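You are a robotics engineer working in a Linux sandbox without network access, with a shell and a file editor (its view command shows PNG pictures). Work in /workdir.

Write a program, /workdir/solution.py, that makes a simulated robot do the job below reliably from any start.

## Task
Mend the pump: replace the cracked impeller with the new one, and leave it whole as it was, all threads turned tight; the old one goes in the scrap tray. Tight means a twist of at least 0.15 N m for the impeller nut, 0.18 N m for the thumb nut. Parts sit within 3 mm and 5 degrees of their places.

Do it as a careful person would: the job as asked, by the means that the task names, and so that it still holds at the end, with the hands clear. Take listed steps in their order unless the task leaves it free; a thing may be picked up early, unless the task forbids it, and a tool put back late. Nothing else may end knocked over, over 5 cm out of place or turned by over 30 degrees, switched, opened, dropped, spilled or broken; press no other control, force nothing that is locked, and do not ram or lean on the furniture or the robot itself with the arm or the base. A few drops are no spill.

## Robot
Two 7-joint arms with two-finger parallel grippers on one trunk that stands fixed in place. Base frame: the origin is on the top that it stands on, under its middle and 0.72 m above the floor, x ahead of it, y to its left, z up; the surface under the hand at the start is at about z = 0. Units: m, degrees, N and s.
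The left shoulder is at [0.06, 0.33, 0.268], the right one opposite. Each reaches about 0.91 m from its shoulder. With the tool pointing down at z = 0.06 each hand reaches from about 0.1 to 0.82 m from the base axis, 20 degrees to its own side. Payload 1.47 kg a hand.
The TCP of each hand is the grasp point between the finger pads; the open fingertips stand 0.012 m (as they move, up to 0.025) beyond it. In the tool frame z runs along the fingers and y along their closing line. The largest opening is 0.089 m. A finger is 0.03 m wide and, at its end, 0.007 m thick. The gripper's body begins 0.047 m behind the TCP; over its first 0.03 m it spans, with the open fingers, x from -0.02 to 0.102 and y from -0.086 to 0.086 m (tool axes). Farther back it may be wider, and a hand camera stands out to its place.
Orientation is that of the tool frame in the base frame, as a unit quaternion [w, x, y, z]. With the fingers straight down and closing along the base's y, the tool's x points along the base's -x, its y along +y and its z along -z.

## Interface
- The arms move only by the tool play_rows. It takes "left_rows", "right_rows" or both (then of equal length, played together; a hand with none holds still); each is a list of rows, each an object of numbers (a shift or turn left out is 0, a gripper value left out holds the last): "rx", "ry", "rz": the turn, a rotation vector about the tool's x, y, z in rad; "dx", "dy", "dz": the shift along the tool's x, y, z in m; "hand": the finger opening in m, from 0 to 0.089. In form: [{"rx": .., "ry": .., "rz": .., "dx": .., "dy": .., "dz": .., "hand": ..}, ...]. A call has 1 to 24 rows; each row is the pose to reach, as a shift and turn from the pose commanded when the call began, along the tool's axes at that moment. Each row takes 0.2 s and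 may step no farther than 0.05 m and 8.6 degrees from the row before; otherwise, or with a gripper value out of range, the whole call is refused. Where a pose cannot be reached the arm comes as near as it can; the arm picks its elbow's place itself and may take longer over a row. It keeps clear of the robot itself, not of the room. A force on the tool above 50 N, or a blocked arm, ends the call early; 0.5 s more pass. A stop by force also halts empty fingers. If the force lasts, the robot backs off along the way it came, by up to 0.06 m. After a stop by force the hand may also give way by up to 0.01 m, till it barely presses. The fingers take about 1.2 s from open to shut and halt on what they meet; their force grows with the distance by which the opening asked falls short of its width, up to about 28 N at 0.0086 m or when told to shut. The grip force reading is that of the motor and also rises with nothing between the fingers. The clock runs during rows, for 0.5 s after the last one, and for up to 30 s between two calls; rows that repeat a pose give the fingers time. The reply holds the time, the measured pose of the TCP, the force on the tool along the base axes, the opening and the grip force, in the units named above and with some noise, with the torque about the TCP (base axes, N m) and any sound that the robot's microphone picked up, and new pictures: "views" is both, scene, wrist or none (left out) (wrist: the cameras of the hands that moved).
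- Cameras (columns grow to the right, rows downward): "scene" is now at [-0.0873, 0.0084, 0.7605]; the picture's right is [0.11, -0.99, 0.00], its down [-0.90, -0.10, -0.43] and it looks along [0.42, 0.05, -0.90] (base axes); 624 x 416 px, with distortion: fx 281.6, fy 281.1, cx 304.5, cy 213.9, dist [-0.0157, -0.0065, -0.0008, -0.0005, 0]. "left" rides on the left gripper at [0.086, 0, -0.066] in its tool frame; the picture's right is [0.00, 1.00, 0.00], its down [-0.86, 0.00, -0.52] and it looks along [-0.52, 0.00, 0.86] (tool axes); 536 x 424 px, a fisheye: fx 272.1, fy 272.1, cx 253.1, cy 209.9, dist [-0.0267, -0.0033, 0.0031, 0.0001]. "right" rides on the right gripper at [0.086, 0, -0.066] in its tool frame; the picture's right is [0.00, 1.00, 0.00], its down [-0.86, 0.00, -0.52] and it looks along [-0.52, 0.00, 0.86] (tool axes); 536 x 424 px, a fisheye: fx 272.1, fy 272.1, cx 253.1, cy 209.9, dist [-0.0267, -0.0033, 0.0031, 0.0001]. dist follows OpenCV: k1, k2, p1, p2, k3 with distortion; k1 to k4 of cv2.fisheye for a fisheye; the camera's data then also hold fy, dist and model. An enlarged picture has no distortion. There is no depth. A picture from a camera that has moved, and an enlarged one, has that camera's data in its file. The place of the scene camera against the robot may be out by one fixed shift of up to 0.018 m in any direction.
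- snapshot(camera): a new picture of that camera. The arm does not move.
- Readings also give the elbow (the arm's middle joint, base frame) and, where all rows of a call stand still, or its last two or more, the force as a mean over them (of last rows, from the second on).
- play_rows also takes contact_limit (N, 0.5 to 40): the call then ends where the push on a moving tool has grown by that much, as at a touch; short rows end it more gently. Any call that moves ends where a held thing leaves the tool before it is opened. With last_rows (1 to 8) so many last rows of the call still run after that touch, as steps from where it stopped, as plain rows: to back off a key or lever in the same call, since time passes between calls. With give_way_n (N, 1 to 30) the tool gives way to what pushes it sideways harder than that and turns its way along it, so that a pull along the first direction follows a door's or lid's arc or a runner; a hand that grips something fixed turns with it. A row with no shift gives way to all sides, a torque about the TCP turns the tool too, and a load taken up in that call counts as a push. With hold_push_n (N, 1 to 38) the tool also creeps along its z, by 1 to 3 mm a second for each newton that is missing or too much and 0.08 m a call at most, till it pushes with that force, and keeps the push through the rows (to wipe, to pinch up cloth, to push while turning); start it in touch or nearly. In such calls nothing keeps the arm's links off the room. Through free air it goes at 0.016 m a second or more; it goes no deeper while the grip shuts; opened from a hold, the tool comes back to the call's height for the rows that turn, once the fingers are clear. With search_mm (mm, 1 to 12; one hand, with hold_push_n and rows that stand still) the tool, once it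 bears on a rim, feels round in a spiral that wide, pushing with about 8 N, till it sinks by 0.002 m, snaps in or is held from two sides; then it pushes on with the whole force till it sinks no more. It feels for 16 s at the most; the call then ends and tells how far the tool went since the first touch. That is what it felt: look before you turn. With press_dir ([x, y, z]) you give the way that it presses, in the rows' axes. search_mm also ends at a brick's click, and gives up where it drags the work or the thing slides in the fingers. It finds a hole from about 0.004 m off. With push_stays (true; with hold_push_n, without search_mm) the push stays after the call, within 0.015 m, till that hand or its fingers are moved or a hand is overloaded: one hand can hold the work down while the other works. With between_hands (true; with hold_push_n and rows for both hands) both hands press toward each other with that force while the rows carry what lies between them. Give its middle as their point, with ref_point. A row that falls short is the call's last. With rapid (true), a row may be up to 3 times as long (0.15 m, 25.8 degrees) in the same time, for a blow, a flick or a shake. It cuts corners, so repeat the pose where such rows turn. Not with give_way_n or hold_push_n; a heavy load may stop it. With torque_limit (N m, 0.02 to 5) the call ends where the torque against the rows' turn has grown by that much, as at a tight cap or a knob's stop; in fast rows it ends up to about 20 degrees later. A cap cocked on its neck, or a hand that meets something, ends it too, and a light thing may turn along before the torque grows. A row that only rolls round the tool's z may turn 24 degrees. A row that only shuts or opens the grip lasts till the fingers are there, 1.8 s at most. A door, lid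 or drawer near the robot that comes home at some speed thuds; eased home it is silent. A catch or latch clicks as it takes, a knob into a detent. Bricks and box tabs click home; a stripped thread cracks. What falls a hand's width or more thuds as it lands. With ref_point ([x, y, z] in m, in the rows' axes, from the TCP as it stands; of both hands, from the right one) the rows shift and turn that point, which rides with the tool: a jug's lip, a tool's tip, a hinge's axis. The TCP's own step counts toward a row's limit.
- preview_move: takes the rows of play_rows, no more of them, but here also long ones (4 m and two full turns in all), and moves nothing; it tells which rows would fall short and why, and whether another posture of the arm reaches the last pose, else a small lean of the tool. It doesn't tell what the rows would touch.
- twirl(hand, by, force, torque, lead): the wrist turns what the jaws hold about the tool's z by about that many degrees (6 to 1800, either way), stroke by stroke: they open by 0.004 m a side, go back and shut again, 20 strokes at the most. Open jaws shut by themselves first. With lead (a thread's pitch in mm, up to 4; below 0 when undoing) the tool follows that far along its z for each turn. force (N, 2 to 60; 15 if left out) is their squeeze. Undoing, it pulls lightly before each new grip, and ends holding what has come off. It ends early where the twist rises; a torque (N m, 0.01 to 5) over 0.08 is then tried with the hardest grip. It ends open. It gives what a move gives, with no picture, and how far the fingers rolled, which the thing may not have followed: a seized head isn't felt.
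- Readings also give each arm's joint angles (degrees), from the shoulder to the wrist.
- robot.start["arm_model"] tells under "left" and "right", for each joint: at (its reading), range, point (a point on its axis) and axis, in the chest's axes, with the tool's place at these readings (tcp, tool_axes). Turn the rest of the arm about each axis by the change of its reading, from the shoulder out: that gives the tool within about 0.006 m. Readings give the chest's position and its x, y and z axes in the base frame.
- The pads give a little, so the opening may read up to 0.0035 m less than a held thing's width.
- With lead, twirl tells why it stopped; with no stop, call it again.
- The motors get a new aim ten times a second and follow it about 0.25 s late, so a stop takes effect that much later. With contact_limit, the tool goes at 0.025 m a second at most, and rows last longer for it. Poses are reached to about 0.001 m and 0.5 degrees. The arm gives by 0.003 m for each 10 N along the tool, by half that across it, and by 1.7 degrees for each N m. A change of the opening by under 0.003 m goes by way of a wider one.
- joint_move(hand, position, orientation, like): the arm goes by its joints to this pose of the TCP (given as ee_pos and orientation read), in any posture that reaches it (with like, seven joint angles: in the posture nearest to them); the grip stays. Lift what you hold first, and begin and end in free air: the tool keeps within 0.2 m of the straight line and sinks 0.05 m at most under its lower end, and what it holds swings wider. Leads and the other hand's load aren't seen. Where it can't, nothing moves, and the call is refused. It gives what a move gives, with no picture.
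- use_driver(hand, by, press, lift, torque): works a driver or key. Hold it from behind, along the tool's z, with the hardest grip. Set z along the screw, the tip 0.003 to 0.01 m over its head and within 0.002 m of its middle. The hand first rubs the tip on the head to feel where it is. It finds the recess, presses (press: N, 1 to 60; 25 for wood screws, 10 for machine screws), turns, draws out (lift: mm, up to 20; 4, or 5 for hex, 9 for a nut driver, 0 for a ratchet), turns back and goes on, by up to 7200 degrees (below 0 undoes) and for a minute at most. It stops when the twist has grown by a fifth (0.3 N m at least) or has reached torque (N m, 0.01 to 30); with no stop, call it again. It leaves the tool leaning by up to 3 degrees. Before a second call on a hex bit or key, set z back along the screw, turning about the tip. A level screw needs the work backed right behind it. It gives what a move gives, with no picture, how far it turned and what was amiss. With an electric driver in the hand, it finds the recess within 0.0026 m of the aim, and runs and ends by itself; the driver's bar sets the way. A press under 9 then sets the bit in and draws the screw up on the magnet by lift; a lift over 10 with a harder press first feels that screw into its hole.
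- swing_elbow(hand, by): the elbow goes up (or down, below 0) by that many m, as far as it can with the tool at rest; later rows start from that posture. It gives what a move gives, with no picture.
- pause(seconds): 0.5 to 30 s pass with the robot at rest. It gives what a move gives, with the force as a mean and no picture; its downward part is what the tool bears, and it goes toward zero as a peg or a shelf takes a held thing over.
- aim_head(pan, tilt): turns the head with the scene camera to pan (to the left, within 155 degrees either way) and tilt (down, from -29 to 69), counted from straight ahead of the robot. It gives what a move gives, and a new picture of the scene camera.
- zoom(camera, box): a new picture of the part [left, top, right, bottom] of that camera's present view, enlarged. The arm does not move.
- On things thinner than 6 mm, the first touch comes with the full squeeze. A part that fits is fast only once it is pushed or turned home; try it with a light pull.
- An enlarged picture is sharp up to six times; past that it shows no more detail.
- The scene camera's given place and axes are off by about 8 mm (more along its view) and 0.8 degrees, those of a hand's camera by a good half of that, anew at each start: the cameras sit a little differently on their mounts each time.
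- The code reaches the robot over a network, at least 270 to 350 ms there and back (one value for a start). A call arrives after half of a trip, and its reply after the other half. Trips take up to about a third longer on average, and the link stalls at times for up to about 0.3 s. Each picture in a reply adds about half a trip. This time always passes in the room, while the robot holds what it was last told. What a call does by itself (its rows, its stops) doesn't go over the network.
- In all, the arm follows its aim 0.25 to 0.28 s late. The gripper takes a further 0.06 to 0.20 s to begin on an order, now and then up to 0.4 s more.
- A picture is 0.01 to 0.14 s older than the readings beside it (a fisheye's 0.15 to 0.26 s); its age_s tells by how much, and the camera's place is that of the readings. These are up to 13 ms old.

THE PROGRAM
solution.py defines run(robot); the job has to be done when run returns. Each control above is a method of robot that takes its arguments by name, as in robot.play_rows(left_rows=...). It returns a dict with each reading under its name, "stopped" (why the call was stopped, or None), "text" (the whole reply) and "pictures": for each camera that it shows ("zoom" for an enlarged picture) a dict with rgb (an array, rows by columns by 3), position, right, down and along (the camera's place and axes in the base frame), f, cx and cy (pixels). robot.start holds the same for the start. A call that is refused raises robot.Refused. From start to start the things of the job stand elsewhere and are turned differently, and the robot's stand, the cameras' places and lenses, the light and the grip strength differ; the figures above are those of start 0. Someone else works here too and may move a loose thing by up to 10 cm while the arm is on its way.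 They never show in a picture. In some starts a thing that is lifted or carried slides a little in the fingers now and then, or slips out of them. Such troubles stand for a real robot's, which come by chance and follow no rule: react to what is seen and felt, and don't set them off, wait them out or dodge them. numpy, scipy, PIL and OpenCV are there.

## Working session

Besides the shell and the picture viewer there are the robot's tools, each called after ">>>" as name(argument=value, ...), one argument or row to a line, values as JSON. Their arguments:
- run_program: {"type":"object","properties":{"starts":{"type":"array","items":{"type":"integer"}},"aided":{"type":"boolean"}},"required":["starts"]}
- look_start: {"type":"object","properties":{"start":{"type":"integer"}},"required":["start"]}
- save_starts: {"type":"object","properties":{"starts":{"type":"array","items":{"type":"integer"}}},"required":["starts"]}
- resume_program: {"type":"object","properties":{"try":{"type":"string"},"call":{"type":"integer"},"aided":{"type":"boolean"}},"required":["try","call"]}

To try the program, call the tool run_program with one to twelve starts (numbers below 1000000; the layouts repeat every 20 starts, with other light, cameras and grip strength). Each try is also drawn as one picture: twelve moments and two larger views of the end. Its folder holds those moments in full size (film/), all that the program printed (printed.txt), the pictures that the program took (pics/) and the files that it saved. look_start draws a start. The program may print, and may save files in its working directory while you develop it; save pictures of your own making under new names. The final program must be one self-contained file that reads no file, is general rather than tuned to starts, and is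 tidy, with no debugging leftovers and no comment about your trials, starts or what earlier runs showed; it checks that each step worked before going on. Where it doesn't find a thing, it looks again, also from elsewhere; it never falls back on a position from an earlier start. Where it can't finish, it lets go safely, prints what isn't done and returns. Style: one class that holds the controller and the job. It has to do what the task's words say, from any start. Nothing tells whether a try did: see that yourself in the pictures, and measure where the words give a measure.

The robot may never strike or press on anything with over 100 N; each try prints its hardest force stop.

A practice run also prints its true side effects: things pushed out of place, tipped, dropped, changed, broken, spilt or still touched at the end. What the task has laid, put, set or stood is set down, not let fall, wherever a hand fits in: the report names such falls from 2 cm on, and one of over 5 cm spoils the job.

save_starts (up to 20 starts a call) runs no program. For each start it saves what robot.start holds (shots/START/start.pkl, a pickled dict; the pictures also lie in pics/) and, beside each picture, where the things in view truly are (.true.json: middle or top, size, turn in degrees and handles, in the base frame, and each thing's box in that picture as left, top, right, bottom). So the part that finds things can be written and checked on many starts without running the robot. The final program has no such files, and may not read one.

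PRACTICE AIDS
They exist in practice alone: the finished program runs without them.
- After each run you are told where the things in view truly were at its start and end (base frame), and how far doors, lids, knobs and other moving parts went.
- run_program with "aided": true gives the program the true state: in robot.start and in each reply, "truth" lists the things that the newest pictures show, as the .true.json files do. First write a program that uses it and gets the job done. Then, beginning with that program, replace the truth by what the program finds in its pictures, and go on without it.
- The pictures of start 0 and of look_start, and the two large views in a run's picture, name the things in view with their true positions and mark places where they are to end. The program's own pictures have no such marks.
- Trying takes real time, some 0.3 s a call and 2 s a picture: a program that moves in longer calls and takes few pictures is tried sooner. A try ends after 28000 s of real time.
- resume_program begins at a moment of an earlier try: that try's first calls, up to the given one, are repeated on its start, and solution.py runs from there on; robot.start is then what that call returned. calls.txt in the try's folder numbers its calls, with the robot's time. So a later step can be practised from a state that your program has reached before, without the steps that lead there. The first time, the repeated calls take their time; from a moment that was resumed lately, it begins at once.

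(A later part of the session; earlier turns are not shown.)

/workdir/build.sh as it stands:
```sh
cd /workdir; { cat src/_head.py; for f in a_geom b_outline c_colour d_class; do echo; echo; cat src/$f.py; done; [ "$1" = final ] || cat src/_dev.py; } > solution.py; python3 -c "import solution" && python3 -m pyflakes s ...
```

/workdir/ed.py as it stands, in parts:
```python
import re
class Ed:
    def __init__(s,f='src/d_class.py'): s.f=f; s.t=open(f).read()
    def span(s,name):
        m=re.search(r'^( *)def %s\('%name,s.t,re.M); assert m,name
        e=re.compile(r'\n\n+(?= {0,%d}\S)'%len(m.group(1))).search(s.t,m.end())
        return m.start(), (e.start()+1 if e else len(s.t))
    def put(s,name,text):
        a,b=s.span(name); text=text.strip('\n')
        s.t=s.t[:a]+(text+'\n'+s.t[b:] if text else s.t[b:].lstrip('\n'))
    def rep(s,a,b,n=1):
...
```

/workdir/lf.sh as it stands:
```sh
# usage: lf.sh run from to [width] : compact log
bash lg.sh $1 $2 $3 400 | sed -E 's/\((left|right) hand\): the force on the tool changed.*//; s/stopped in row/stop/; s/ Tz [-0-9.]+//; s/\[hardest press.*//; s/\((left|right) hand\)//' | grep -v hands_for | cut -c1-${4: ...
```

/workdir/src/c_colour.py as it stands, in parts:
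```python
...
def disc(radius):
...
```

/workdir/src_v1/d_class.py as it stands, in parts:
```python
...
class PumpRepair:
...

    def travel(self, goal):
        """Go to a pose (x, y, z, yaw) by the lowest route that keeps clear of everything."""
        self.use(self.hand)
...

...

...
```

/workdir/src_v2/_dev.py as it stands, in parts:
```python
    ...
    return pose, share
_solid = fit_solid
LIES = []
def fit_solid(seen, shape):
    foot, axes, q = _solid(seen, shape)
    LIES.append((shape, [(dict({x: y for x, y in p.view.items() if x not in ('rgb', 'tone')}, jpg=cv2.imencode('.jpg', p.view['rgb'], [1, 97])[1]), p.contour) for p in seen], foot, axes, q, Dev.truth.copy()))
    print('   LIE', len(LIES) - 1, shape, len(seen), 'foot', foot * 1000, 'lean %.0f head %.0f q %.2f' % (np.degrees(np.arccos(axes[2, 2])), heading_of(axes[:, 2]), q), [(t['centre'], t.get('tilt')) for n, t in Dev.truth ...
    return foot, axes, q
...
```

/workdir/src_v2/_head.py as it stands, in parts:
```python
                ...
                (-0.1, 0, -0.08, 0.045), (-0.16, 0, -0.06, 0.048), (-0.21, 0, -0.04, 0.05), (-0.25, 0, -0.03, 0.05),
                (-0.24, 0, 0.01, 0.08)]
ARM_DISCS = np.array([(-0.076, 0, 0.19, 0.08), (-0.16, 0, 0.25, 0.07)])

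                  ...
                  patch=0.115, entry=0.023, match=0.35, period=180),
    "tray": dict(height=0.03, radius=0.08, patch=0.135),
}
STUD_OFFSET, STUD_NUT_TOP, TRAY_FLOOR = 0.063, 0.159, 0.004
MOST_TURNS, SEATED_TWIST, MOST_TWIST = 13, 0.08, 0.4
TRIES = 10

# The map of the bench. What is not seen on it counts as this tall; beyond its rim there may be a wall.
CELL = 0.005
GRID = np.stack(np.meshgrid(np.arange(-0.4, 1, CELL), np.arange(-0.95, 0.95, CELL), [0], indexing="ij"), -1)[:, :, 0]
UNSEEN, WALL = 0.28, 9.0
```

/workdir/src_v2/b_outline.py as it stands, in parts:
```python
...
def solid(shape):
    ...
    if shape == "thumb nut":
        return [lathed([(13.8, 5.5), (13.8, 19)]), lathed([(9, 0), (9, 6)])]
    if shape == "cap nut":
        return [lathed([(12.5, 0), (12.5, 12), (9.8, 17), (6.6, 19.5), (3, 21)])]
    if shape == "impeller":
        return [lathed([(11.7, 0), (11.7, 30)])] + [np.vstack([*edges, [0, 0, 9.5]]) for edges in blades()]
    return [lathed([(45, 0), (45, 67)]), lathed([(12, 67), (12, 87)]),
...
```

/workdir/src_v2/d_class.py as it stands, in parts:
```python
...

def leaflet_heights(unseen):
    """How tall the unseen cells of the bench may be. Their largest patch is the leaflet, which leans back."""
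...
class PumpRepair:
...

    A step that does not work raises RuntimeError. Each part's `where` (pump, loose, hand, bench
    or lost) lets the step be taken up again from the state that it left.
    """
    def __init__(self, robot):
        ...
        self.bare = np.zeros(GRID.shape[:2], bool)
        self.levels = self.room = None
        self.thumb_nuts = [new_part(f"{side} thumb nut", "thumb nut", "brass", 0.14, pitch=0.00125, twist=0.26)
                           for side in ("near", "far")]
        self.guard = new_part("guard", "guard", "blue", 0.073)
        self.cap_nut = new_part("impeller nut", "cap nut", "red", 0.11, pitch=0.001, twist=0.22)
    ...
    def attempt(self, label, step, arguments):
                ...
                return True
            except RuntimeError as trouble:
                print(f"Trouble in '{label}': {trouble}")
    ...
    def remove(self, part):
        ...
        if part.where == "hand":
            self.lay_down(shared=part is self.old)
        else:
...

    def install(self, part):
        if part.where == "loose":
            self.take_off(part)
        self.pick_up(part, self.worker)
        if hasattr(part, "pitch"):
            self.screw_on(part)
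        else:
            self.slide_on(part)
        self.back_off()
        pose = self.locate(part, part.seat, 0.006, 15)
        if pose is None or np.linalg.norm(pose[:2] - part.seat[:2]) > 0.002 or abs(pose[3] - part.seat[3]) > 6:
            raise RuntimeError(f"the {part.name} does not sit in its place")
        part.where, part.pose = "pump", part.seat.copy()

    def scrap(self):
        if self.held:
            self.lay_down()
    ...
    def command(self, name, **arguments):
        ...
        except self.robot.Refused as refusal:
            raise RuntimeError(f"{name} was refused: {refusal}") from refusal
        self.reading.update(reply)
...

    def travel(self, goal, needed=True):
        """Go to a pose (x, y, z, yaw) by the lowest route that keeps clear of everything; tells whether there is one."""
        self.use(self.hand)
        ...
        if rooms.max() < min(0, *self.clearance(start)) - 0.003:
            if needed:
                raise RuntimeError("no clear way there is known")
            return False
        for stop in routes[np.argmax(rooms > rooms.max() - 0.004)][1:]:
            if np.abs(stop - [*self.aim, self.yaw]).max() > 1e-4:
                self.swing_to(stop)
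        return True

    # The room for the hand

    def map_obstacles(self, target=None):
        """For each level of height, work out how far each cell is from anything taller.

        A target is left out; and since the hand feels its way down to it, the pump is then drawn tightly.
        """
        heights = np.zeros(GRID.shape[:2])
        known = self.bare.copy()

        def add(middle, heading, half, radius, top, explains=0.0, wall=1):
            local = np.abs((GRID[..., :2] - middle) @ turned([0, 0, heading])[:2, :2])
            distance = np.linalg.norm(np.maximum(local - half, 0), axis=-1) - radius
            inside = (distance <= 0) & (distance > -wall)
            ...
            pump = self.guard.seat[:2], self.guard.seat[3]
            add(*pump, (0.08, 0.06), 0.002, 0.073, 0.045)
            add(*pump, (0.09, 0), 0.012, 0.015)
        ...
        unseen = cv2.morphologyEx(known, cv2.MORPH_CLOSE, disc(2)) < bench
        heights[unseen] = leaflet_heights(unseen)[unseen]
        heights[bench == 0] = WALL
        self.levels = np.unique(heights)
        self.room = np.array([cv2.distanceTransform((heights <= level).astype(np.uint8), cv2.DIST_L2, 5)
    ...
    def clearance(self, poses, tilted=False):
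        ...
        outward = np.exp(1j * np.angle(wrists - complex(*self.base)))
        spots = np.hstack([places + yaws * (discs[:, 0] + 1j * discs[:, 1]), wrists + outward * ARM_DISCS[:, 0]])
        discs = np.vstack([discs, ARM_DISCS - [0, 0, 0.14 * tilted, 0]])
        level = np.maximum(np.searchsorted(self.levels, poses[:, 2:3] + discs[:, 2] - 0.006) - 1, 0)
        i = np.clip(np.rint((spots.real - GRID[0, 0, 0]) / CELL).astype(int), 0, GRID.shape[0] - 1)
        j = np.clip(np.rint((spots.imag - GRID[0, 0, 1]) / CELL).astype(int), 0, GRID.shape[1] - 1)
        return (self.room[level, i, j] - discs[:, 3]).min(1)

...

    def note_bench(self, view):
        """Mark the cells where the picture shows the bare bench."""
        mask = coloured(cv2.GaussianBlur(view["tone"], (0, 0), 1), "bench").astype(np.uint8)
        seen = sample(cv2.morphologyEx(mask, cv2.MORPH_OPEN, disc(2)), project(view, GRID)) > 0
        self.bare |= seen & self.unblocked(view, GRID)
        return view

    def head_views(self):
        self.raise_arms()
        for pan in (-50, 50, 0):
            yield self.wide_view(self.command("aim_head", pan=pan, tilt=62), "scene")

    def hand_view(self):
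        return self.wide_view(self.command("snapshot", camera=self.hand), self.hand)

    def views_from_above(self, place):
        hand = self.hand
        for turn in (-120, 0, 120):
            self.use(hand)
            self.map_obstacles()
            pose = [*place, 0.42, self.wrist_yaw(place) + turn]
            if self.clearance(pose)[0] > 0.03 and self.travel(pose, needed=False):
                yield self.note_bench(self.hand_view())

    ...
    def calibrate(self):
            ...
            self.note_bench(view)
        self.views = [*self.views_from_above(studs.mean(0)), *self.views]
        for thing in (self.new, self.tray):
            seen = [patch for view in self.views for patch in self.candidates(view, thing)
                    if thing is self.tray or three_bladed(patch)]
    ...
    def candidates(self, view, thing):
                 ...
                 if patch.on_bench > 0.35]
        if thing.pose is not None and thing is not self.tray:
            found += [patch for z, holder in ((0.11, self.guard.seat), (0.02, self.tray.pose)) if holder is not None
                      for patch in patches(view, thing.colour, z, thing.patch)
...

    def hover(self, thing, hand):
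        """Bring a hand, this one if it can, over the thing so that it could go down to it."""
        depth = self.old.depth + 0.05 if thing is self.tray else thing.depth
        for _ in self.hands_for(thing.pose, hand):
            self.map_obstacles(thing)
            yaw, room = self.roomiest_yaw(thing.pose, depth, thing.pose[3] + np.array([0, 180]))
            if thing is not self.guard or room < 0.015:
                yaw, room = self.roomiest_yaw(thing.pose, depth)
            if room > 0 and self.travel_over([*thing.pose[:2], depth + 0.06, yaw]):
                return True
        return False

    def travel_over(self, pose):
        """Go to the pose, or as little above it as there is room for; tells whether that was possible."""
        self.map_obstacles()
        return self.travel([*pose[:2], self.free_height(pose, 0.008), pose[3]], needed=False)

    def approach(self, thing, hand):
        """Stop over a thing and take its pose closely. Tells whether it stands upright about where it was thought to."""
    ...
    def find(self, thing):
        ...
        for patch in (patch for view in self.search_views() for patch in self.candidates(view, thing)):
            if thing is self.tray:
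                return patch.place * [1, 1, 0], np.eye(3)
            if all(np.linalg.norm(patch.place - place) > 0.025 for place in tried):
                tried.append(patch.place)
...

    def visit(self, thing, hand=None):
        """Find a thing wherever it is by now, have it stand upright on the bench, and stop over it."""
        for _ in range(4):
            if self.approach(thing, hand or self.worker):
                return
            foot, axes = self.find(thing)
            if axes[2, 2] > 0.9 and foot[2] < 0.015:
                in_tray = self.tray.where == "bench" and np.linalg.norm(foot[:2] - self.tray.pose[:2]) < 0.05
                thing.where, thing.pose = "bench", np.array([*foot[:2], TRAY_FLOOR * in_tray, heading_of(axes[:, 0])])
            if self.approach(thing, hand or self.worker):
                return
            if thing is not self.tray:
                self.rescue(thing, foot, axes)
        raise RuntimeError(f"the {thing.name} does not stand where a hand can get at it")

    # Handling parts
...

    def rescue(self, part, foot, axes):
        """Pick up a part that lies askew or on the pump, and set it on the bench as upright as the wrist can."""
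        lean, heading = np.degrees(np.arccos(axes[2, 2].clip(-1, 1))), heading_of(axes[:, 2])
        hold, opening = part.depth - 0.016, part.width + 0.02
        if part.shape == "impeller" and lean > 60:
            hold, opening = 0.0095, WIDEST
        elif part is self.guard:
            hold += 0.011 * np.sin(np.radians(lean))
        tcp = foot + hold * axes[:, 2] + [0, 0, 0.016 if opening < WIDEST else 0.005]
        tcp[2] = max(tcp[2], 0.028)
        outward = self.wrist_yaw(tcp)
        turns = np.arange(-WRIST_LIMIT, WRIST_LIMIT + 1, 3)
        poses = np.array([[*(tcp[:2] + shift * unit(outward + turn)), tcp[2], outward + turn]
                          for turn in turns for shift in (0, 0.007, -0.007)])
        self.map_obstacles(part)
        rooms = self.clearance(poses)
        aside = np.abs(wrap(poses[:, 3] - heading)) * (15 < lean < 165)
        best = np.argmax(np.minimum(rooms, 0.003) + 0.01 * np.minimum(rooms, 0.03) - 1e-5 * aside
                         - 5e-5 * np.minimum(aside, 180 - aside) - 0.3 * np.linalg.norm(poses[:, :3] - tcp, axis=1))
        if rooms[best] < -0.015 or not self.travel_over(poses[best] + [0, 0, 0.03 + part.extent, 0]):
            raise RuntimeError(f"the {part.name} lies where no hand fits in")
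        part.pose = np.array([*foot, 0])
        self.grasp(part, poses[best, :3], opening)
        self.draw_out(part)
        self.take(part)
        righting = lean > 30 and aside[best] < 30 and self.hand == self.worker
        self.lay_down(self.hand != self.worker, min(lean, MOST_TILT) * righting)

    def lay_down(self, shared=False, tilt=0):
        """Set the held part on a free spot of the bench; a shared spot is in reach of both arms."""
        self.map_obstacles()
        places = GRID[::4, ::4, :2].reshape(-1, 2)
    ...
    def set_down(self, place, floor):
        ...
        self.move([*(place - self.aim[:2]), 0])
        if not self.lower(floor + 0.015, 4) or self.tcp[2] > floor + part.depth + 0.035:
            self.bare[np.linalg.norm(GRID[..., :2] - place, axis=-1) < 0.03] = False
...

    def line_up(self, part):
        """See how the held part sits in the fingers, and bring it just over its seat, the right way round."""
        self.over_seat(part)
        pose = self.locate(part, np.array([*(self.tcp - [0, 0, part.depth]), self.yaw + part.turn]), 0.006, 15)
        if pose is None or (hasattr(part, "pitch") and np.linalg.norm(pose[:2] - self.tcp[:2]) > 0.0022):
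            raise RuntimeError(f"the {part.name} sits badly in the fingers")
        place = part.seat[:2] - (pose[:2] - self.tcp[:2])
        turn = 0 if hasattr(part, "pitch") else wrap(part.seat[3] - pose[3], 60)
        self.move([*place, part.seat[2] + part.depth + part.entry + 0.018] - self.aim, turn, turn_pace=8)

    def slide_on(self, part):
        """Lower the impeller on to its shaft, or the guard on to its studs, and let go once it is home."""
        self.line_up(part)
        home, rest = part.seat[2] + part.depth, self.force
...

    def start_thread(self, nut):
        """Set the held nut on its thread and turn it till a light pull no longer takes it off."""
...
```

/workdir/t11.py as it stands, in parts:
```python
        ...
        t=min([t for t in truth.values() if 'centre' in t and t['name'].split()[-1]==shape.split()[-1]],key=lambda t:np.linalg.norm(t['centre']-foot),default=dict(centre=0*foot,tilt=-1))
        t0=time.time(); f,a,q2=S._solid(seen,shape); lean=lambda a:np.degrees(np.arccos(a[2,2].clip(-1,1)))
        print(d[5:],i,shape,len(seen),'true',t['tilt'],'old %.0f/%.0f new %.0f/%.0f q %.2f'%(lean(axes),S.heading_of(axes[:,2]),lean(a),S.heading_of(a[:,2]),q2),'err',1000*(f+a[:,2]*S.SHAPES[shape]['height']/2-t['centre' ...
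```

```bash
cd /workdir && python3 - <<'E'
from ed import *
e=Ed('src/b_outline.py')
e.rep("lathed([(13.8, 5.5), (13.8, 19)]), lathed([(9, 0), (9, 6)])","lathed([(13.8, 5.5), (13.8, 19)]), lathed([(8, 0), (8, 6)])")
e.put('fit_solid','''
def fit_solid(seen, shape, floors):
    """How a part lies, from its coloured patch in several views and the heights of what it may rest on.

    Returns the middle of its foot, its axes, and how well that fits.
    """
    centre = np.array([0, 0, SHAPES[shape]["height"] / 2])
    pieces = [piece / 1000 - centre for piece in solid(shape)]
    views = [patch.view for patch in seen]
    place = meeting_point(views, [patch.pixel for patch in seen])
    scales = [40 / np.ptp(patch.contour, axis=0).max() for patch in seen]

    def drawn(polygons, middle, scale):
        canvas = np.zeros((64, 64), np.uint8)
        for polygon in polygons:
            corners = np.rint(16 * ((polygon - middle) * scale + 32)).astype(np.int32)
            cv2.fillPoly(canvas, [corners], 255, cv2.LINE_AA, 4)
        return canvas

    masks = [drawn([patch.contour], patch.pixel, scale) for patch, scale in zip(seen, scales)]

    def compare(angles):
        axes = Rotation.from_euler("ZYZ", angles, degrees=True).as_matrix()
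        overlaps, pixels = [], []
        for patch, scale, mask in zip(seen, scales, masks):
            hulls = [cv2.convexHull(project(patch.view, piece @ axes.T + place).astype(np.float32)) for piece in pieces]
            rough = drawn(hulls, patch.pixel, scale)
            shift = (centroid(rough) - 32) / scale
            model = drawn(hulls, patch.pixel + shift, scale * np.sqrt(mask.sum() / (rough.sum() + 1)).clip(0.88, 1.05))
            overlaps.append(np.minimum(model, mask).sum() / np.maximum(model, mask).sum())
            pixels.append(project(patch.view, place) - shift)
        middle = meeting_point(views, pixels)
        hovering = np.abs(middle[2] + (np.vstack(pieces) @ axes[2]).min() - np.array(floors)).min()
        unlikely = 0.05 * min(hovering / 0.005, 1)**2 + 0.02 * min(abs(wrap(angles[1], 90)) / 20, 1)
        return middle - axes @ centre, axes, np.mean(overlaps) - unlikely

    def misfit(angles):
        return -compare(angles)[2]

    starts = [min(itertools.product(range(0, 360, 20), [lean], range(0, SHAPES[shape]["period"], 20)), key=misfit)
              for lean in np.linspace(0, 180, 9)]
    fits = [minimize(misfit, start, method="Nelder-Mead",
                     options=dict(initial_simplex=start + 10 * np.eye(4, 3), xatol=0.5, maxfev=80)) for start in starts]
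    return compare(min(fits, key=lambda fit: fit.fun).x)
''')
e.save()
e=Ed('src/_dev.py'); e.rep("def fit_solid(seen, shape):\n    foot, axes, q = _solid(seen, shape)","def fit_solid(seen, shape, floors):\n    foot, axes, q = _solid(seen, shape, floors)"); e.rep("np.arccos(axes[2, 2])","np.arccos(axes[2, 2].clip(-1, 1))"); e.save()
E
sed -i 's/S._solid(seen,shape)/S._solid(seen,shape,[0,.073,.08,.14])/' t11.py; bash build.sh; python3 t11.py '015_*' | grep -v -E "start4 [2-8]|start0 (8|9|10|11)" | cut -c5-
```

```text
1390 solution.py
start0 0 thumb nut 4 true 90 old 102/-126 new 92/-127 q 0.94 err [1.  1.  0.7] 0.7s 
start0 1 thumb nut 4 true 90 old 98/-150 new 92/-140 q 0.95 err [1.2 1.2 0. ] 0.7s 
start0 2 thumb nut 4 true 90 old 88/-171 new 91/-170 q 0.95 err [ 1.4  0.3 -0.5] 0.7s 
start0 3 thumb nut 4 true 90 old 88/152 new 92/152 q 0.95 err [ 1.3  0.7 -0.4] 0.6s 
start0 4 thumb nut 4 true 90 old 93/159 new 92/147 q 0.94 err [1.  0.4 0.8] 0.7s 
start0 5 thumb nut 4 true 0 old 88/-123 new 3/8 q 0.95 err [0.9 0.5 1.4] 0.7s 
start0 6 thumb nut 4 true 0 old 89/-30 new 0/-71 q 0.95 err [1.1 0.5 1.3] 0.7s 
start0 7 thumb nut 4 true 0 old 89/150 new 0/7 q 0.95 err [1.  0.5 1.8] 0.7s 
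start10 0 guard 4 true 0 old 1/0 new 0/8 q 0.94 err [ 0.1 -0.6 -0.9] 2.2s 
start10 1 guard 4 true 0 old 2/-148 new 2/-150 q 0.94 err [-0.  -1.1  1.6] 2.2s 
start10 2 impeller 4 true 0 old 1/51 new 0/72 q 0.94 err [ 0.1  1.9 -1.7] 2.2s 
start15 0 thumb nut 3 true 180 old 136/95 new 179/-124 q 0.95 err [-0.5 -1.1  0.6] 0.6s 
start15 1 thumb nut 4 true 180 old 136/-9 new 179/149 q 0.96 err [ 0.3 -0.9  0.5] 0.7s 
start15 2 thumb nut 4 true 0 old 93/117 new 0/94 q 0.95 err [ 0.6 -0.7 -0.3] 0.7s 
start15 3 thumb nut 4 true 90 old 90/-34 new 91/-40 q 0.96 err [ 0.6 -0.5  0.2] 0.8s 
start15 4 thumb nut 4 true 180 old 85/-78 new 180/9 q 0.96 err [ 0.2 -0.3  0.3] 0.8s 
start15 5 thumb nut 4 true 90 old 89/146 new 89/141 q 0.96 err [ 0.1 -0.6 -0. ] 0.7s 
start15 6 thumb nut 4 true 0 old 156/-114 new 1/157 q 0.96 err [ 0.3 -0.3  0.1] 0.8s 
start4 0 impeller 4 true 0 old 180/62 new 0/126 q 0.88 err [ 0.9  1.4 -2.5] 2.1s 
start4 1 impeller 4 true 0 old 180/-79 new 2/3 q 0.88 err [ 1.   1.4 -3.6] 2.1s 
start6 0 thumb nut 4 true 180 old 150/-61 new 179/-70 q 0.96 err [-0.7 -0.3  0.1] 0.7s 
start6 1 thumb nut 4 true 90 old 95/-171 new 90/178 q 0.97 err [-0.4  0.  -0.2] 0.8s 
start6 2 thumb nut 4 true 0 old 151/-56 new 1/48 q 0.96 err [-1.2 -0.4 -0.7] 0.8s 
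start6 3 thumb nut 4 true 90 old 95/7 new 90/-2 q 0.97 err [-1.2  0.4 -0.5] 0.7s 
start6 4 thumb nut 4 true 0 old 154/120 new 0/4 q 0.95 err [-0.5 -0.3 -0.9] 0.7s 
start6 5 thumb nut 4 true 90 old 95/8 new 90/-3 q 0.96 err [-1.1 -0.5  0.1] 0.7s 
start6 6 thumb nut 4 true 0 old 157/-57 new 0/4 q 0.96 err [-1.3 -0.3 -0.6] 0.7s 
start9 0 impeller 3 true 0 old 0/-168 new 0/-0 q 0.94 err [-0.1  1.7 -1.1] 1.5s 
```

```bash
cd /workdir && python3 - <<'E'
from ed import *
e=Ed('src/_head.py')
e.rep("ARM_DISCS = np.array([(-0.076, 0, 0.19, 0.08), (-0.16, 0, 0.25, 0.07)])","ARM_DISCS = np.array([(-0.076, 0.05, 0.19, 0.055), (-0.076, -0.05, 0.19, 0.055), (-0.16, 0, 0.25, 0.07)])")
e.rep("(-0.24, 0, 0.01, 0.08)]","(-0.24, 0, 0.01, 0.07), (-0.22, 0.065, 0.04, 0.055), (-0.22, -0.065, 0.04, 0.055)]")
e.rep('"tray": dict(height=0.03, radius=0.08, patch=0.135),','"tray": dict(depth=0.094, height=0.03, radius=0.08, extent=0.085, patch=0.135, period=90),')
e.rep("# The map of the bench. What is not seen on it counts as this tall; beyond its rim there may be a wall.","# The map of the bench, and the heights taken for a narrow and a wide unseen patch and for what is beyond the rim.")
e.rep("UNSEEN, WALL = 0.28, 9.0","LOW, TALL, WALL = 0.04, 0.28, 9.0")
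e.save()

e=Ed('src/b_outline.py')
e.rep('''    if shape == "impeller":
        return [lathed([(11.7''','''    if shape == "tray":
        return [np.array(list(itertools.product((-58, 58), (-58, 58), (0, 30))))]
    if shape == "impeller":
        return [lathed([(11.7''')
e.rep("np.mean(overlaps) - unlikely\n","np.mean(overlaps) - unlikely, overlaps\n")
e.rep("    return compare(min(fits, key=lambda fit: fit.fun).x)\n",'''    foot, axes, score, overlaps = compare(min(fits, key=lambda fit: fit.fun).x)
    unhidden = [patch for patch, overlap in zip(seen, overlaps) if overlap > min(*overlaps, 0.84)]
    return fit_solid(unhidden, shape, floors) if 2 <= len(unhidden) < len(seen) else (foot, axes, score)
''')
e.save()

e=Ed()
e.put('leaflet_heights','''
def cells(x, y):
    """Indices of the map's cells at those places."""
    return tuple(np.clip(np.rint((value - origin) / CELL).astype(int), 0, size - 1)
                 for value, origin, size in zip((x, y), GRID[0, 0], GRID.shape))


def unseen_heights(unseen):
    """How tall the unseen cells of the bench may be. Their largest patch is the leaflet, which leans back."""
    labels = cv2.connectedComponents(cv2.morphologyEx(unseen, cv2.MORPH_OPEN, disc(3)))[1]
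    wide = cv2.morphologyEx(unseen, cv2.MORPH_OPEN, disc(10)) * (labels > 0)

    def whole(cores):
        return cv2.dilate(np.isin(labels, labels[cores > 0]).astype(np.uint8), disc(4)) > 0

    heights = np.where(whole(wide), TALL, LOW)
    leaflet = largest(wide)
    if leaflet.any():
        _, sides, heading = cv2.minAreaRect(GRID[leaflet > 0, :2].astype(np.float32))
        depth = GRID[..., :2] @ unit(heading + 90 * (sides[0] > sides[1]))
        depth *= np.sign(depth[leaflet > 0].mean())
        slope = 0.025 * np.ceil((depth - depth[leaflet > 0].min()) / 0.012).clip(1) + 0.03
        if 0.35 < max(sides) and min(sides) < 0.32:
            heights = np.where(whole(leaflet), np.minimum(slope, TALL), heights)
    return heights
''')
e.put('install','''
    def install(self, part):
        if part.where == "loose":
            self.take_off(part)
        else:
            self.pick_up(part, self.worker)
        if hasattr(part, "pitch"):
            self.screw_on(part)
        else:
            self.slide_on(part)
        self.back_off()
        pose = self.locate(part, part.seat, 0.006, 15)
        if pose is None or np.linalg.norm(pose[:2] - part.seat[:2]) > 0.002 or abs(pose[3] - part.seat[3]) > 6:
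            raise RuntimeError(f"the {part.name} does not sit in its place")
        part.where, part.pose = "pump", part.seat.copy()
''')
e.put('move','''
    def move(self, shift=(0, 0, 0), turn=0, tilt=0, grip=None, pace=0.02, turn_pace=22, about=None, **limits):
        """Set the fingers, then shift the tool (base axes) and tilt it or turn it, about itself or about a place.

        Tells whether a limit ended the move.
        """
        rows = [] if grip is None else [{"hand": grip}]
        lever = np.zeros(3) if about is None else np.array([*(about - self.tcp[:2]), 0])
        count = int(np.ceil(max(np.linalg.norm(shift) / pace, abs(turn) / turn_pace, abs(tilt) / 6)))
        way = np.zeros(3)
        for share in np.linspace(0, 1, count + 1)[1:]:
            way = share * np.asarray(shift) + lever - turned([0, 0, share * turn]) @ lever
            row = [*(way @ tool_frame(self.yaw, self.tilt)), *(share * np.radians([tilt, -turn]))]
            rows.append(dict(zip(("dx", "dy", "dz", "ry", "rz"), map(float, row))))
        if not rows:
            return False
        reply = self.command("play_rows", **{self.hand + "_rows": rows}, **limits)
        self.aim, self.yaw, self.tilt = self.aim + way, self.yaw + turn, self.tilt + tilt
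        stopped = reply["stopped"] or ("the arm fell short of its aim" if "out of reach" in reply["text"] else None)
        if stopped and "contact_limit" in limits and "measured" not in stopped:
            self.aim[2] = self.tcp[2]
        elif stopped:
            self.note_stop()
        self.check_hold(stopped)
        if stopped and (not limits or not reply["stopped"] or "blocked" in stopped):
            raise RuntimeError(stopped)
        return bool(stopped)
''')
e.rep('''        for stop in routes[np.argmax(rooms > rooms.max() - 0.004)][1:]:
            if np.abs(stop - [*self.aim, self.yaw]).max() > 1e-4:
                self.swing_to(stop)
        return True
''','''        for stop in routes[np.argmax(rooms > rooms.max() - 0.004)][1:]:
            if np.abs(stop - [*self.aim, self.yaw]).max() > 1e-4:
                self.swing_to(stop)

    def travel_over(self, pose):
        """Go to the pose, or as little above it as there is room for; tells whether that was possible."""
        self.map_obstacles()
        reach = np.clip(np.linalg.norm(pose[:2] - self.base), *REACH)
        goal = np.array([*(self.base + reach * unit(self.wrist_yaw(pose))), *pose[2:]])
        goal[2] = self.free_height(goal, 0.008)
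        if self.clearance(goal)[0] < 0.003:
            return False
        try:
            self.travel(goal)
        except LookupError:
            return False
        return True
''')
e.rep('''            if needed:
                raise RuntimeError("no clear way there is known")
            return False
''','''            raise LookupError("no clear way there is known")
''')
e.rep('''    def travel(self, goal, needed=True):
        """Go to a pose (x, y, z, yaw) by the lowest route that keeps clear of everything; tells whether there is one."""''','''    def travel(self, goal):
        """Go to a pose (x, y, z, yaw) by the lowest route that keeps clear of everything."""''')
e.rep('''    def travel_over(self, pose):
        """Go to the pose, or as little above it as there is room for; tells whether that was possible."""
        self.map_obstacles()
        return self.travel([*pose[:2], self.free_height(pose, 0.008), pose[3]], needed=False)

''','')
e.rep('raise RuntimeError(f"{name} was refused: {refusal}") from refusal','raise LookupError(f"{name} was refused: {refusal}") from refusal')
e.rep("except RuntimeError as trouble:","except (RuntimeError, LookupError) as trouble:")
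e.rep('''    A step that does not work raises RuntimeError. Each part's `where` (pump, loose, hand, bench
    or lost) lets the step be taken up again from the state that it left.''','''    A step that does not work raises RuntimeError, or LookupError where the arm has no way to go. Each part's
    `where` (pump, loose, hand, bench or lost) lets the step be taken up again from the state that it left.''')
e.rep('''        heights[unseen] = leaflet_heights(unseen)[unseen]
        heights[bench == 0] = WALL
        self.levels = np.unique(heights)''','''        heights[unseen] = unseen_heights(unseen.astype(np.uint8))[unseen]
        heights[cv2.erode(bench, disc(4)) == 0] = WALL
        self.heights, self.levels = heights, np.unique(heights)''')
e.rep("self.levels = self.room = None","self.heights = self.levels = self.room = None")
e.rep('''        spots = np.hstack([places + yaws * (discs[:, 0] + 1j * discs[:, 1]), wrists + outward * ARM_DISCS[:, 0]])''','''        spots = np.hstack([places + yaws * (discs[:, :2] @ [1, 1j]), wrists + outward * (ARM_DISCS[:, :2] @ [1, 1j])])''')
e.rep('''        i = np.clip(np.rint((spots.real - GRID[0, 0, 0]) / CELL).astype(int), 0, GRID.shape[0] - 1)
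        j = np.clip(np.rint((spots.imag - GRID[0, 0, 1]) / CELL).astype(int), 0, GRID.shape[1] - 1)
        return (self.room[level, i, j] - discs[:, 3]).min(1)''','''        return (self.room[(level, *cells(spots.real, spots.imag))] - discs[:, 3]).min(1)''')
e.put('note_bench','''
    def note_bench(self, view):
        """Mark the cells where the picture shows the bare bench; its rim is taken from the head's pictures alone."""
        mask = coloured(cv2.GaussianBlur(view["tone"], (0, 0), 1), "bench").astype(np.uint8)
        seen = sample(cv2.morphologyEx(mask, cv2.MORPH_OPEN, disc(2)), project(view, GRID)) > 0
        if view["camera"] != "scene":
            steep = np.linalg.norm(GRID - view["position"], axis=-1) < 1.8 * view["position"][2]
            seen &= steep & (self.heights < WALL)
        self.bare |= seen & self.unblocked(view, GRID)
        return view
''')
e.rep('''        return self.wide_view(self.command("snapshot", camera=self.hand), self.hand)''','''        return self.note_bench(self.wide_view(self.command("snapshot", camera=self.hand), self.hand))''')
e.put('views_from_above','''
    def views_from_above(self, place):
        hand = self.hand
        for turn in (-120, 0, 120):
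            self.use(hand)
            if self.travel_over([*place, 0.42, self.wrist_yaw(place) + turn]):
                yield self.hand_view()
''')
e.rep('''        self.views = [*self.views_from_above(studs.mean(0)), *self.views]
''','''        self.views = [*self.views_from_above(studs.mean(0)), *self.views]
        self.map_obstacles()
''')
e.rep('''        if thing.pose is not None and thing is not self.tray:
            found += [patch''','''        if thing is not self.tray:
            found = [patch for patch in found if self.heights[cells(*patch.place[:2])] < 0.2]
        if thing is not self.tray and thing.pose is not None:
            found += [patch''')
e.put('hands_for','''
    def hands_for(self, place, first, slack=0.0):
        """Work with each arm in turn that reaches the place, with empty fingers out of its camera's way."""
        for hand in [self.hand] if self.held else sorted(BASES, key=lambda other: other != first):
            if REACH[0] - slack < np.linalg.norm(place[:2] - BASES[hand]) < REACH[1]:
                self.use(hand)
                if not self.held and self.gap < WIDE - 0.005:
                    self.move(grip=WIDE)
                yield hand
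''')
e.put('hover','''
    def hover(self, thing, hand):
        """Bring a hand, this one if it can, over the thing so that it could go down to it."""
        for _ in self.hands_for(thing.pose, hand):
            round_about = self.wrist_yaw(thing.pose) + np.arange(-WRIST_RANGE, WRIST_RANGE + 1, 10)
            along_ears = [thing.pose[3] + np.array([0, 180])] * (thing is self.guard)
            for yaws in (*along_ears, round_about, *np.array_split(round_about, 5)):
                self.map_obstacles(thing)
                yaw, room = self.roomiest_yaw(thing.pose, thing.depth, yaws)
                if room > 0.015 * (len(yaws) == 2) and self.travel_over([*thing.pose[:2], thing.depth + 0.06, yaw]):
                    return True
        return False
''')
e.put('inspect','''
    def inspect(self, thing, place):
        """From views on all sides of the place, find how a thing lies: its foot's middle and its axes, or None."""
        for _ in self.hands_for(place, self.worker, slack=0.05):
            looks, seen = 0, []
            for turn in (-140, -70, 0, 70, 140)[::1 if self.yaw < self.wrist_yaw(place) else -1]:
                yaw = self.wrist_yaw(place) + turn
                if not self.travel_over([*(place[:2] + 0.025 * unit(yaw)), place[2] + 0.07 + thing.extent, yaw]):
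                    continue
                looks, view = looks + 1, self.hand_view()
                misses = [(np.linalg.norm(on_plane(view, patch.pixel, place[2]) - place), patch)
                          for patch in self.candidates(view, thing)]
                miss, patch = min(misses, key=lambda pair: pair[0], default=(1, None))
                seen += [patch] * int(miss < 0.08)
                if len(seen) > 1:
                    place = meeting_point([patch.view for patch in seen], [patch.pixel for patch in seen])
                    if not -0.02 < place[2] < 0.22:
                        return None
            if len(seen) > 1:
                foot, axes, score = fit_solid(seen, thing.shape, [self.floor_at(place), PUMP_TOP, thing.seat[2]])
                return (foot, axes) if score > 0.62 else None
            if looks > 2:
                break
        return None

    def floor_at(self, place):
        in_tray = self.tray.where == "bench" and np.linalg.norm(place[:2] - self.tray.pose[:2]) < 0.05
        return TRAY_FLOOR * in_tray
''')
e.rep('''            if thing is self.tray:
                return patch.place * [1, 1, 0], np.eye(3)
''','')
e.put('visit','''
    def visit(self, thing, hand=None):
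        """Find a thing wherever it is by now, have it stand upright on the bench, and stop over it."""
        for _ in range(5):
            if self.approach(thing, hand or self.worker):
                return
            foot, axes = self.find(thing)
            thing.pose = np.array([*foot[:2], self.floor_at(foot), heading_of(axes[:, 0])])
            thing.where = "bench" if thing is self.tray or (axes[2, 2] > 0.9 and foot[2] < 0.015) else "lost"
            if self.approach(thing, hand or self.worker):
                return
            if thing is not self.tray:
                self.rescue(thing, foot, axes)
        raise RuntimeError(f"the {thing.name} does not stand where a hand can get at it")
''')
e.rep('add(*pump, (0.08, 0.06), 0.002, 0.073, 0.045)','add(*pump, (0.08, 0.06), 0.002, PUMP_TOP, 0.045)')
e.rep('"guard", "blue", 0.073)','"guard", "blue", PUMP_TOP)')
e.put('rescue','''
    def rescue(self, part, foot, axes):
        """Pick up a part that lies askew or on the pump, and set it on the bench as upright as the wrist can."""
        lean, heading = np.degrees(np.arccos(axes[2, 2].clip(-1, 1))), heading_of(axes[:, 2])
        hold, opening = part.depth - 0.016, part.width + 0.02
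        if part.shape == "impeller" and lean > 60:
            hold, opening = 0.0095, WIDEST
        elif part is self.guard:
            hold += 0.011 * np.sin(np.radians(lean))
        tcp = foot + hold * axes[:, 2] + [0, 0, 0.016 if opening < WIDEST else 0.005]
        tcp[2] = max(tcp[2], 0.028)
        for _ in self.hands_for(tcp, self.worker):
            yaws = self.wrist_yaw(tcp) + np.arange(-WRIST_LIMIT, WRIST_LIMIT + 1, 3)
            poses = np.array([[*(tcp[:2] + shift * unit(yaw)), tcp[2], yaw]
                              for yaw in yaws for shift in (0, 0.007, -0.007)])
            self.map_obstacles(part)
            rooms = self.clearance(poses)
            aside = np.abs(wrap(poses[:, 3] - heading)) * (15 < lean < 165)
            best = np.argmax(np.minimum(rooms, 0.003) + 0.01 * np.minimum(rooms, 0.03) - 1e-5 * aside
                             - 5e-5 * np.minimum(aside, 180 - aside) - 0.3 * np.linalg.norm(poses[:, :3] - tcp, axis=1))
            if rooms[best] > -0.015 and self.travel_over(poses[best] + [0, 0, 0.03 + part.extent, 0]):
                break
        else:
            raise RuntimeError(f"the {part.name} lies where no hand fits in")
        part.pose = np.array([*foot, heading])
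        self.grasp(part, poses[best, :3], opening)
        self.draw_out(part)
        self.take(part)
        righting = lean > 30 and aside[best] < 30 and self.hand == self.worker
        self.lay_down(self.hand != self.worker, min(lean, MOST_TILT) * righting)
''')
e.put('lay_down','''
    def free_spot(self, shared=False, tilted=False):
        """A pose at which the held part can be set on the bench; a shared spot is in reach of both arms."""
        self.map_obstacles()
        part, places = self.held, GRID[::4, ::4, :2].reshape(-1, 2)
        own, other = (np.linalg.norm(places - self.base * [1, side], axis=1) for side in (1, -1))
        places = places[(places[:, 0] > (0.05 if tilted else 0.15)) & (own > (0.23 if tilted else 0.27)) & (own < 0.6)
                        & (other > 0.27) & (other < (0.62 if shared else 2))]
        z = 0.08 + part.extent if tilted else part.depth
        poses = np.array([[*place, z, self.wrist_yaw(place) + side * turn]
                          for place in places for turn in range(60 if tilted else 0, 151, 15) for side in (1, -1)
                          if tilted or not part.askew or abs(wrap(side * turn + part.turn)) < 130])
        if tilted:
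            wrists = np.linalg.norm(poses[:, :2] - WRIST_ABOVE * unit(poses[:, 3]).T - self.base, axis=1)
            poses = poses[(wrists > 0.22) & (wrists < 0.58)]
        rooms = self.clearance(poses, tilted)
        if part.askew and not tilted:
            # The next grip has to be along the part's axis.
            rooms = np.minimum(rooms, self.clearance(poses + [0, 0, 0, part.turn]))
        best = np.argmax(np.minimum(rooms, 0.015) + np.minimum(rooms, 0.045) - 1e-5 * np.abs(poses[:, 3] - self.yaw)
                         - 0.08 * np.linalg.norm(poses[:, :2] - self.aim[:2], axis=1))
        if rooms[best] < 0.003:
            raise RuntimeError("there is no free spot on the bench")
        return poses[best]

    def lay_down(self, shared=False, tilt=0):
        spot = self.free_spot(shared, bool(tilt))
        self.travel(spot + [0, 0, 0 if tilt else 0.04, 0])
        self.move(tilt=tilt)
        self.set_down(spot[:2], 0)
''')
e.rep("self.tcp[2] > floor + part.depth + 0.035:","self.tcp[2] > floor + part.depth + (0.012 if floor else 0.035):")
e.put('line_up','''
    def line_up(self, part):
        """See how the held part sits in the fingers, and bring it just over its seat, the right way round."""
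        self.over_seat(part)
        traced = self.trace(part, np.array([*(self.tcp - [0, 0, part.depth]), self.yaw + part.turn]), 0.006, 15)
        # The fingers centre the part between them; it can only be off along their width.
        offset = (traced[2][:2] - self.tcp[:2]) @ unit(self.yaw) if traced else np.inf
        if abs(offset) > 0.005:
            raise RuntimeError(f"the {part.name} sits badly in the fingers")
        place = part.seat[:2] - offset * unit(self.yaw)
        turn = 0 if hasattr(part, "pitch") else wrap(part.seat[3] - traced[2][3], 60)
        self.move([*place, part.seat[2] + part.depth + part.entry + 0.018] - self.aim, turn, turn_pace=8)
''')
e.put('start_thread','''
    def feel_in(self):
        """Press the held nut on the end of its thread and feel round till it drops over it."""
        reply = self.command("play_rows", **{self.hand + "_rows": [{"dz": 0}] * 3}, hold_push_n=8, search_mm=3)
        self.note_stop()
        self.check_hold(reply["stopped"])

    def start_thread(self, nut):
        """Set the held nut on its thread and turn it till a light pull no longer takes it off."""
        self.line_up(nut)
        (low, high), rest, axis = nut.stroke, self.force, nut.seat[:2]
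        entry = nut.seat[2] + nut.depth + nut.entry
        for tries in range(4):
            self.move(turn=high - self.yaw, about=axis)
            if not self.lower(entry - 0.008, 6, 0.003):
                raise RuntimeError(f"the {nut.name} did not meet its thread")
            if tries or self.tcp[2] > entry + 0.0015:
                self.feel_in()
            fall = 0.001 + nut.pitch * (high - low) / 360
            self.move((0, 0, -fall), low - self.yaw, about=axis, torque_limit=0.1)
            nut.pose = np.array([*axis, self.tcp[2] - nut.depth, 0])
            if self.on_thread(rest):
                nut.where = "loose"
                return
        raise RuntimeError(f"the {nut.name} does not start on its thread")
''')
e.save()
e=Ed('src/_head.py'); e.rep("STUD_OFFSET, STUD_NUT_TOP, TRAY_FLOOR = 0.063, 0.159, 0.004","PUMP_TOP, STUD_OFFSET, STUD_NUT_TOP, TRAY_FLOOR = 0.073, 0.063, 0.159, 0.004"); e.rep("TRIES = 10","TRIES = 12"); e.save()
E
bash build.sh
cat > t12.py <<'E'
# simulate lay-down spots for each run's layout, then check a tilt spot exists for each part at each stage
from stub import *
import glob
T=[]
for d in sorted(glob.glob('runs/'+sys.argv[1])):
    st=sorted(glob.glob(d+'/state*')); P=load(st[min(3,len(st)-1)],S.PumpRepair); P.hand=P.worker; P.raised={P.helper}; out=[]; zs=[]
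    P.swing_to=lambda s:(zs.append(s[2]),setattr(P,'aim',s[:3].copy()),setattr(P,'yaw',s[3]))
    def tilt(p):
        w,p.where,p.askew,p.turn=p.where,'hand',True,0
        try: s=P.free_spot(tilted=True); out.append('%2.0f'%(P.clearance(s,True)[0]*1000))
        except RuntimeError: s=None; out.append('--')
        p.where,p.askew=w,False; return s
    info=[]
    for p in (*P.thumb_nuts,P.guard,P.cap_nut,P.old):
        P.aim=np.array([*p.seat[:2],.18+p.depth]); P.yaw=P.wrist_yaw(P.aim)+150 if hasattr(p,'pitch') else P.wrist_yaw(P.aim,p.seat[3],180)
        tilt(p); p.where='hand'; p.turn=p.seat[3]-P.yaw; s=P.free_spot(p is P.old); r=P.clearance(s)[0]; zs.clear(); P.travel(s+[0,0,.04,0])
        info.append('(%.0f,%.0f r%.0f z%.0f)'%(*s[:2]*1000,r*1000,max(zs)*1000)); p.where='bench'; p.pose=np.array([*s[:2],0,s[3]+p.turn])
    P.map_obstacles(); im=mapimg(P)
    for p in (P.new,P.cap_nut,P.guard,*P.thumb_nuts):
        s=tilt(p); p.where='pump'; p.pose=p.seat.copy()
        px=lambda q:(int((.95-q[1])/.005),int((1-q[0])/.005))
        if s is not None and p is P.cap_nut: cv2.line(im,px(s),px(s[:2]-.25*S.unit(s[3])),(255,255,255))
    print(d[9:].ljust(9),' '.join(out),' '.join(info)); T.append(im[20:250])
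T+=[T[0]*0]*(-len(T)%4); cv2.imwrite('pics/m.png',np.vstack([np.hstack(T[i:i+4]) for i in range(0,len(T),4)]))
E
python3 t12.py '015_*'
```

```text
1440 solution.py
start0    20 16 42 -- -- 21 21 42 42 42 (220,-110 r46 z207) (340,190 r48 z177) (320,-230 r50 z384) (220,-10 r23 z208) (340,110 r19 z214)
start10   50 55 45 53 48 49 49 54 49 49 (320,10 r46 z207) (400,150 r47 z177) (420,50 r44 z244) (320,-70 r45 z138) (420,-110 r47 z154)
start13   48 46 45 46 50 46 46 50 46 46 (320,50 r49 z177) (340,190 r45 z177) (420,110 r50 z244) (280,-50 r46 z158) (380,-50 r46 z194)
start14   38 37 39 19 31 27 12 39 30 30 (220,-110 r48 z177) (300,190 r48 z137) (320,-50 r48 z264) (360,130 r46 z158) (320,-210 r47 z174)
start15   32 32 27 12 12 12  6 26 28 28 (240,-50 r46 z177) (380,-170 r48 z177) (340,-70 r44 z264) (220,30 r48 z138) (220,110 r32 z114)
start16   48 23 45 12 12 12 12 45 21 26 (180,-50 r49 z207) (240,-110 r46 z157) (320,-190 r48 z384) (320,210 r27 z178) (240,-50 r12 z194)
start17   23 27 35 17 24 24 21 35 50 50 (220,-90 r48 z67) (280,10 r45 z207) (340,-90 r52 z244) (180,-50 r26 z178) (300,90 r28 z194)
start18   25 18 45 -- -- 21 21 45 40 40 (220,-90 r55 z117) (340,170 r47 z177) (320,-230 r47 z384) (400,150 r38 z158) (320,70 r31 z214)
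start19   48 50 45 45 45 46 47 83 48 48 (360,90 r45 z177) (440,110 r47 z177) (360,-30 r47 z244) (480,30 r45 z158) (260,-130 r45 z134)
start4    29 43 47 14 24 36 36 47 53 49 (260,30 r45 z177) (320,-30 r46 z207) (360,-130 r48 z204) (180,10 r29 z178) (380,150 r22 z214)
start6    52 39 45 48 48 48 48 43 46 46 (180,-70 r55 z157) (380,30 r51 z207) (300,-50 r50 z244) (440,130 r42 z178) (440,-50 r48 z194)
start9    57 48 35 10 10 10 10 46 51 46 (200,-10 r47 z157) (280,-10 r45 z157) (240,-110 r48 z184) (340,-170 r47 z238) (400,150 r29 z214)
```

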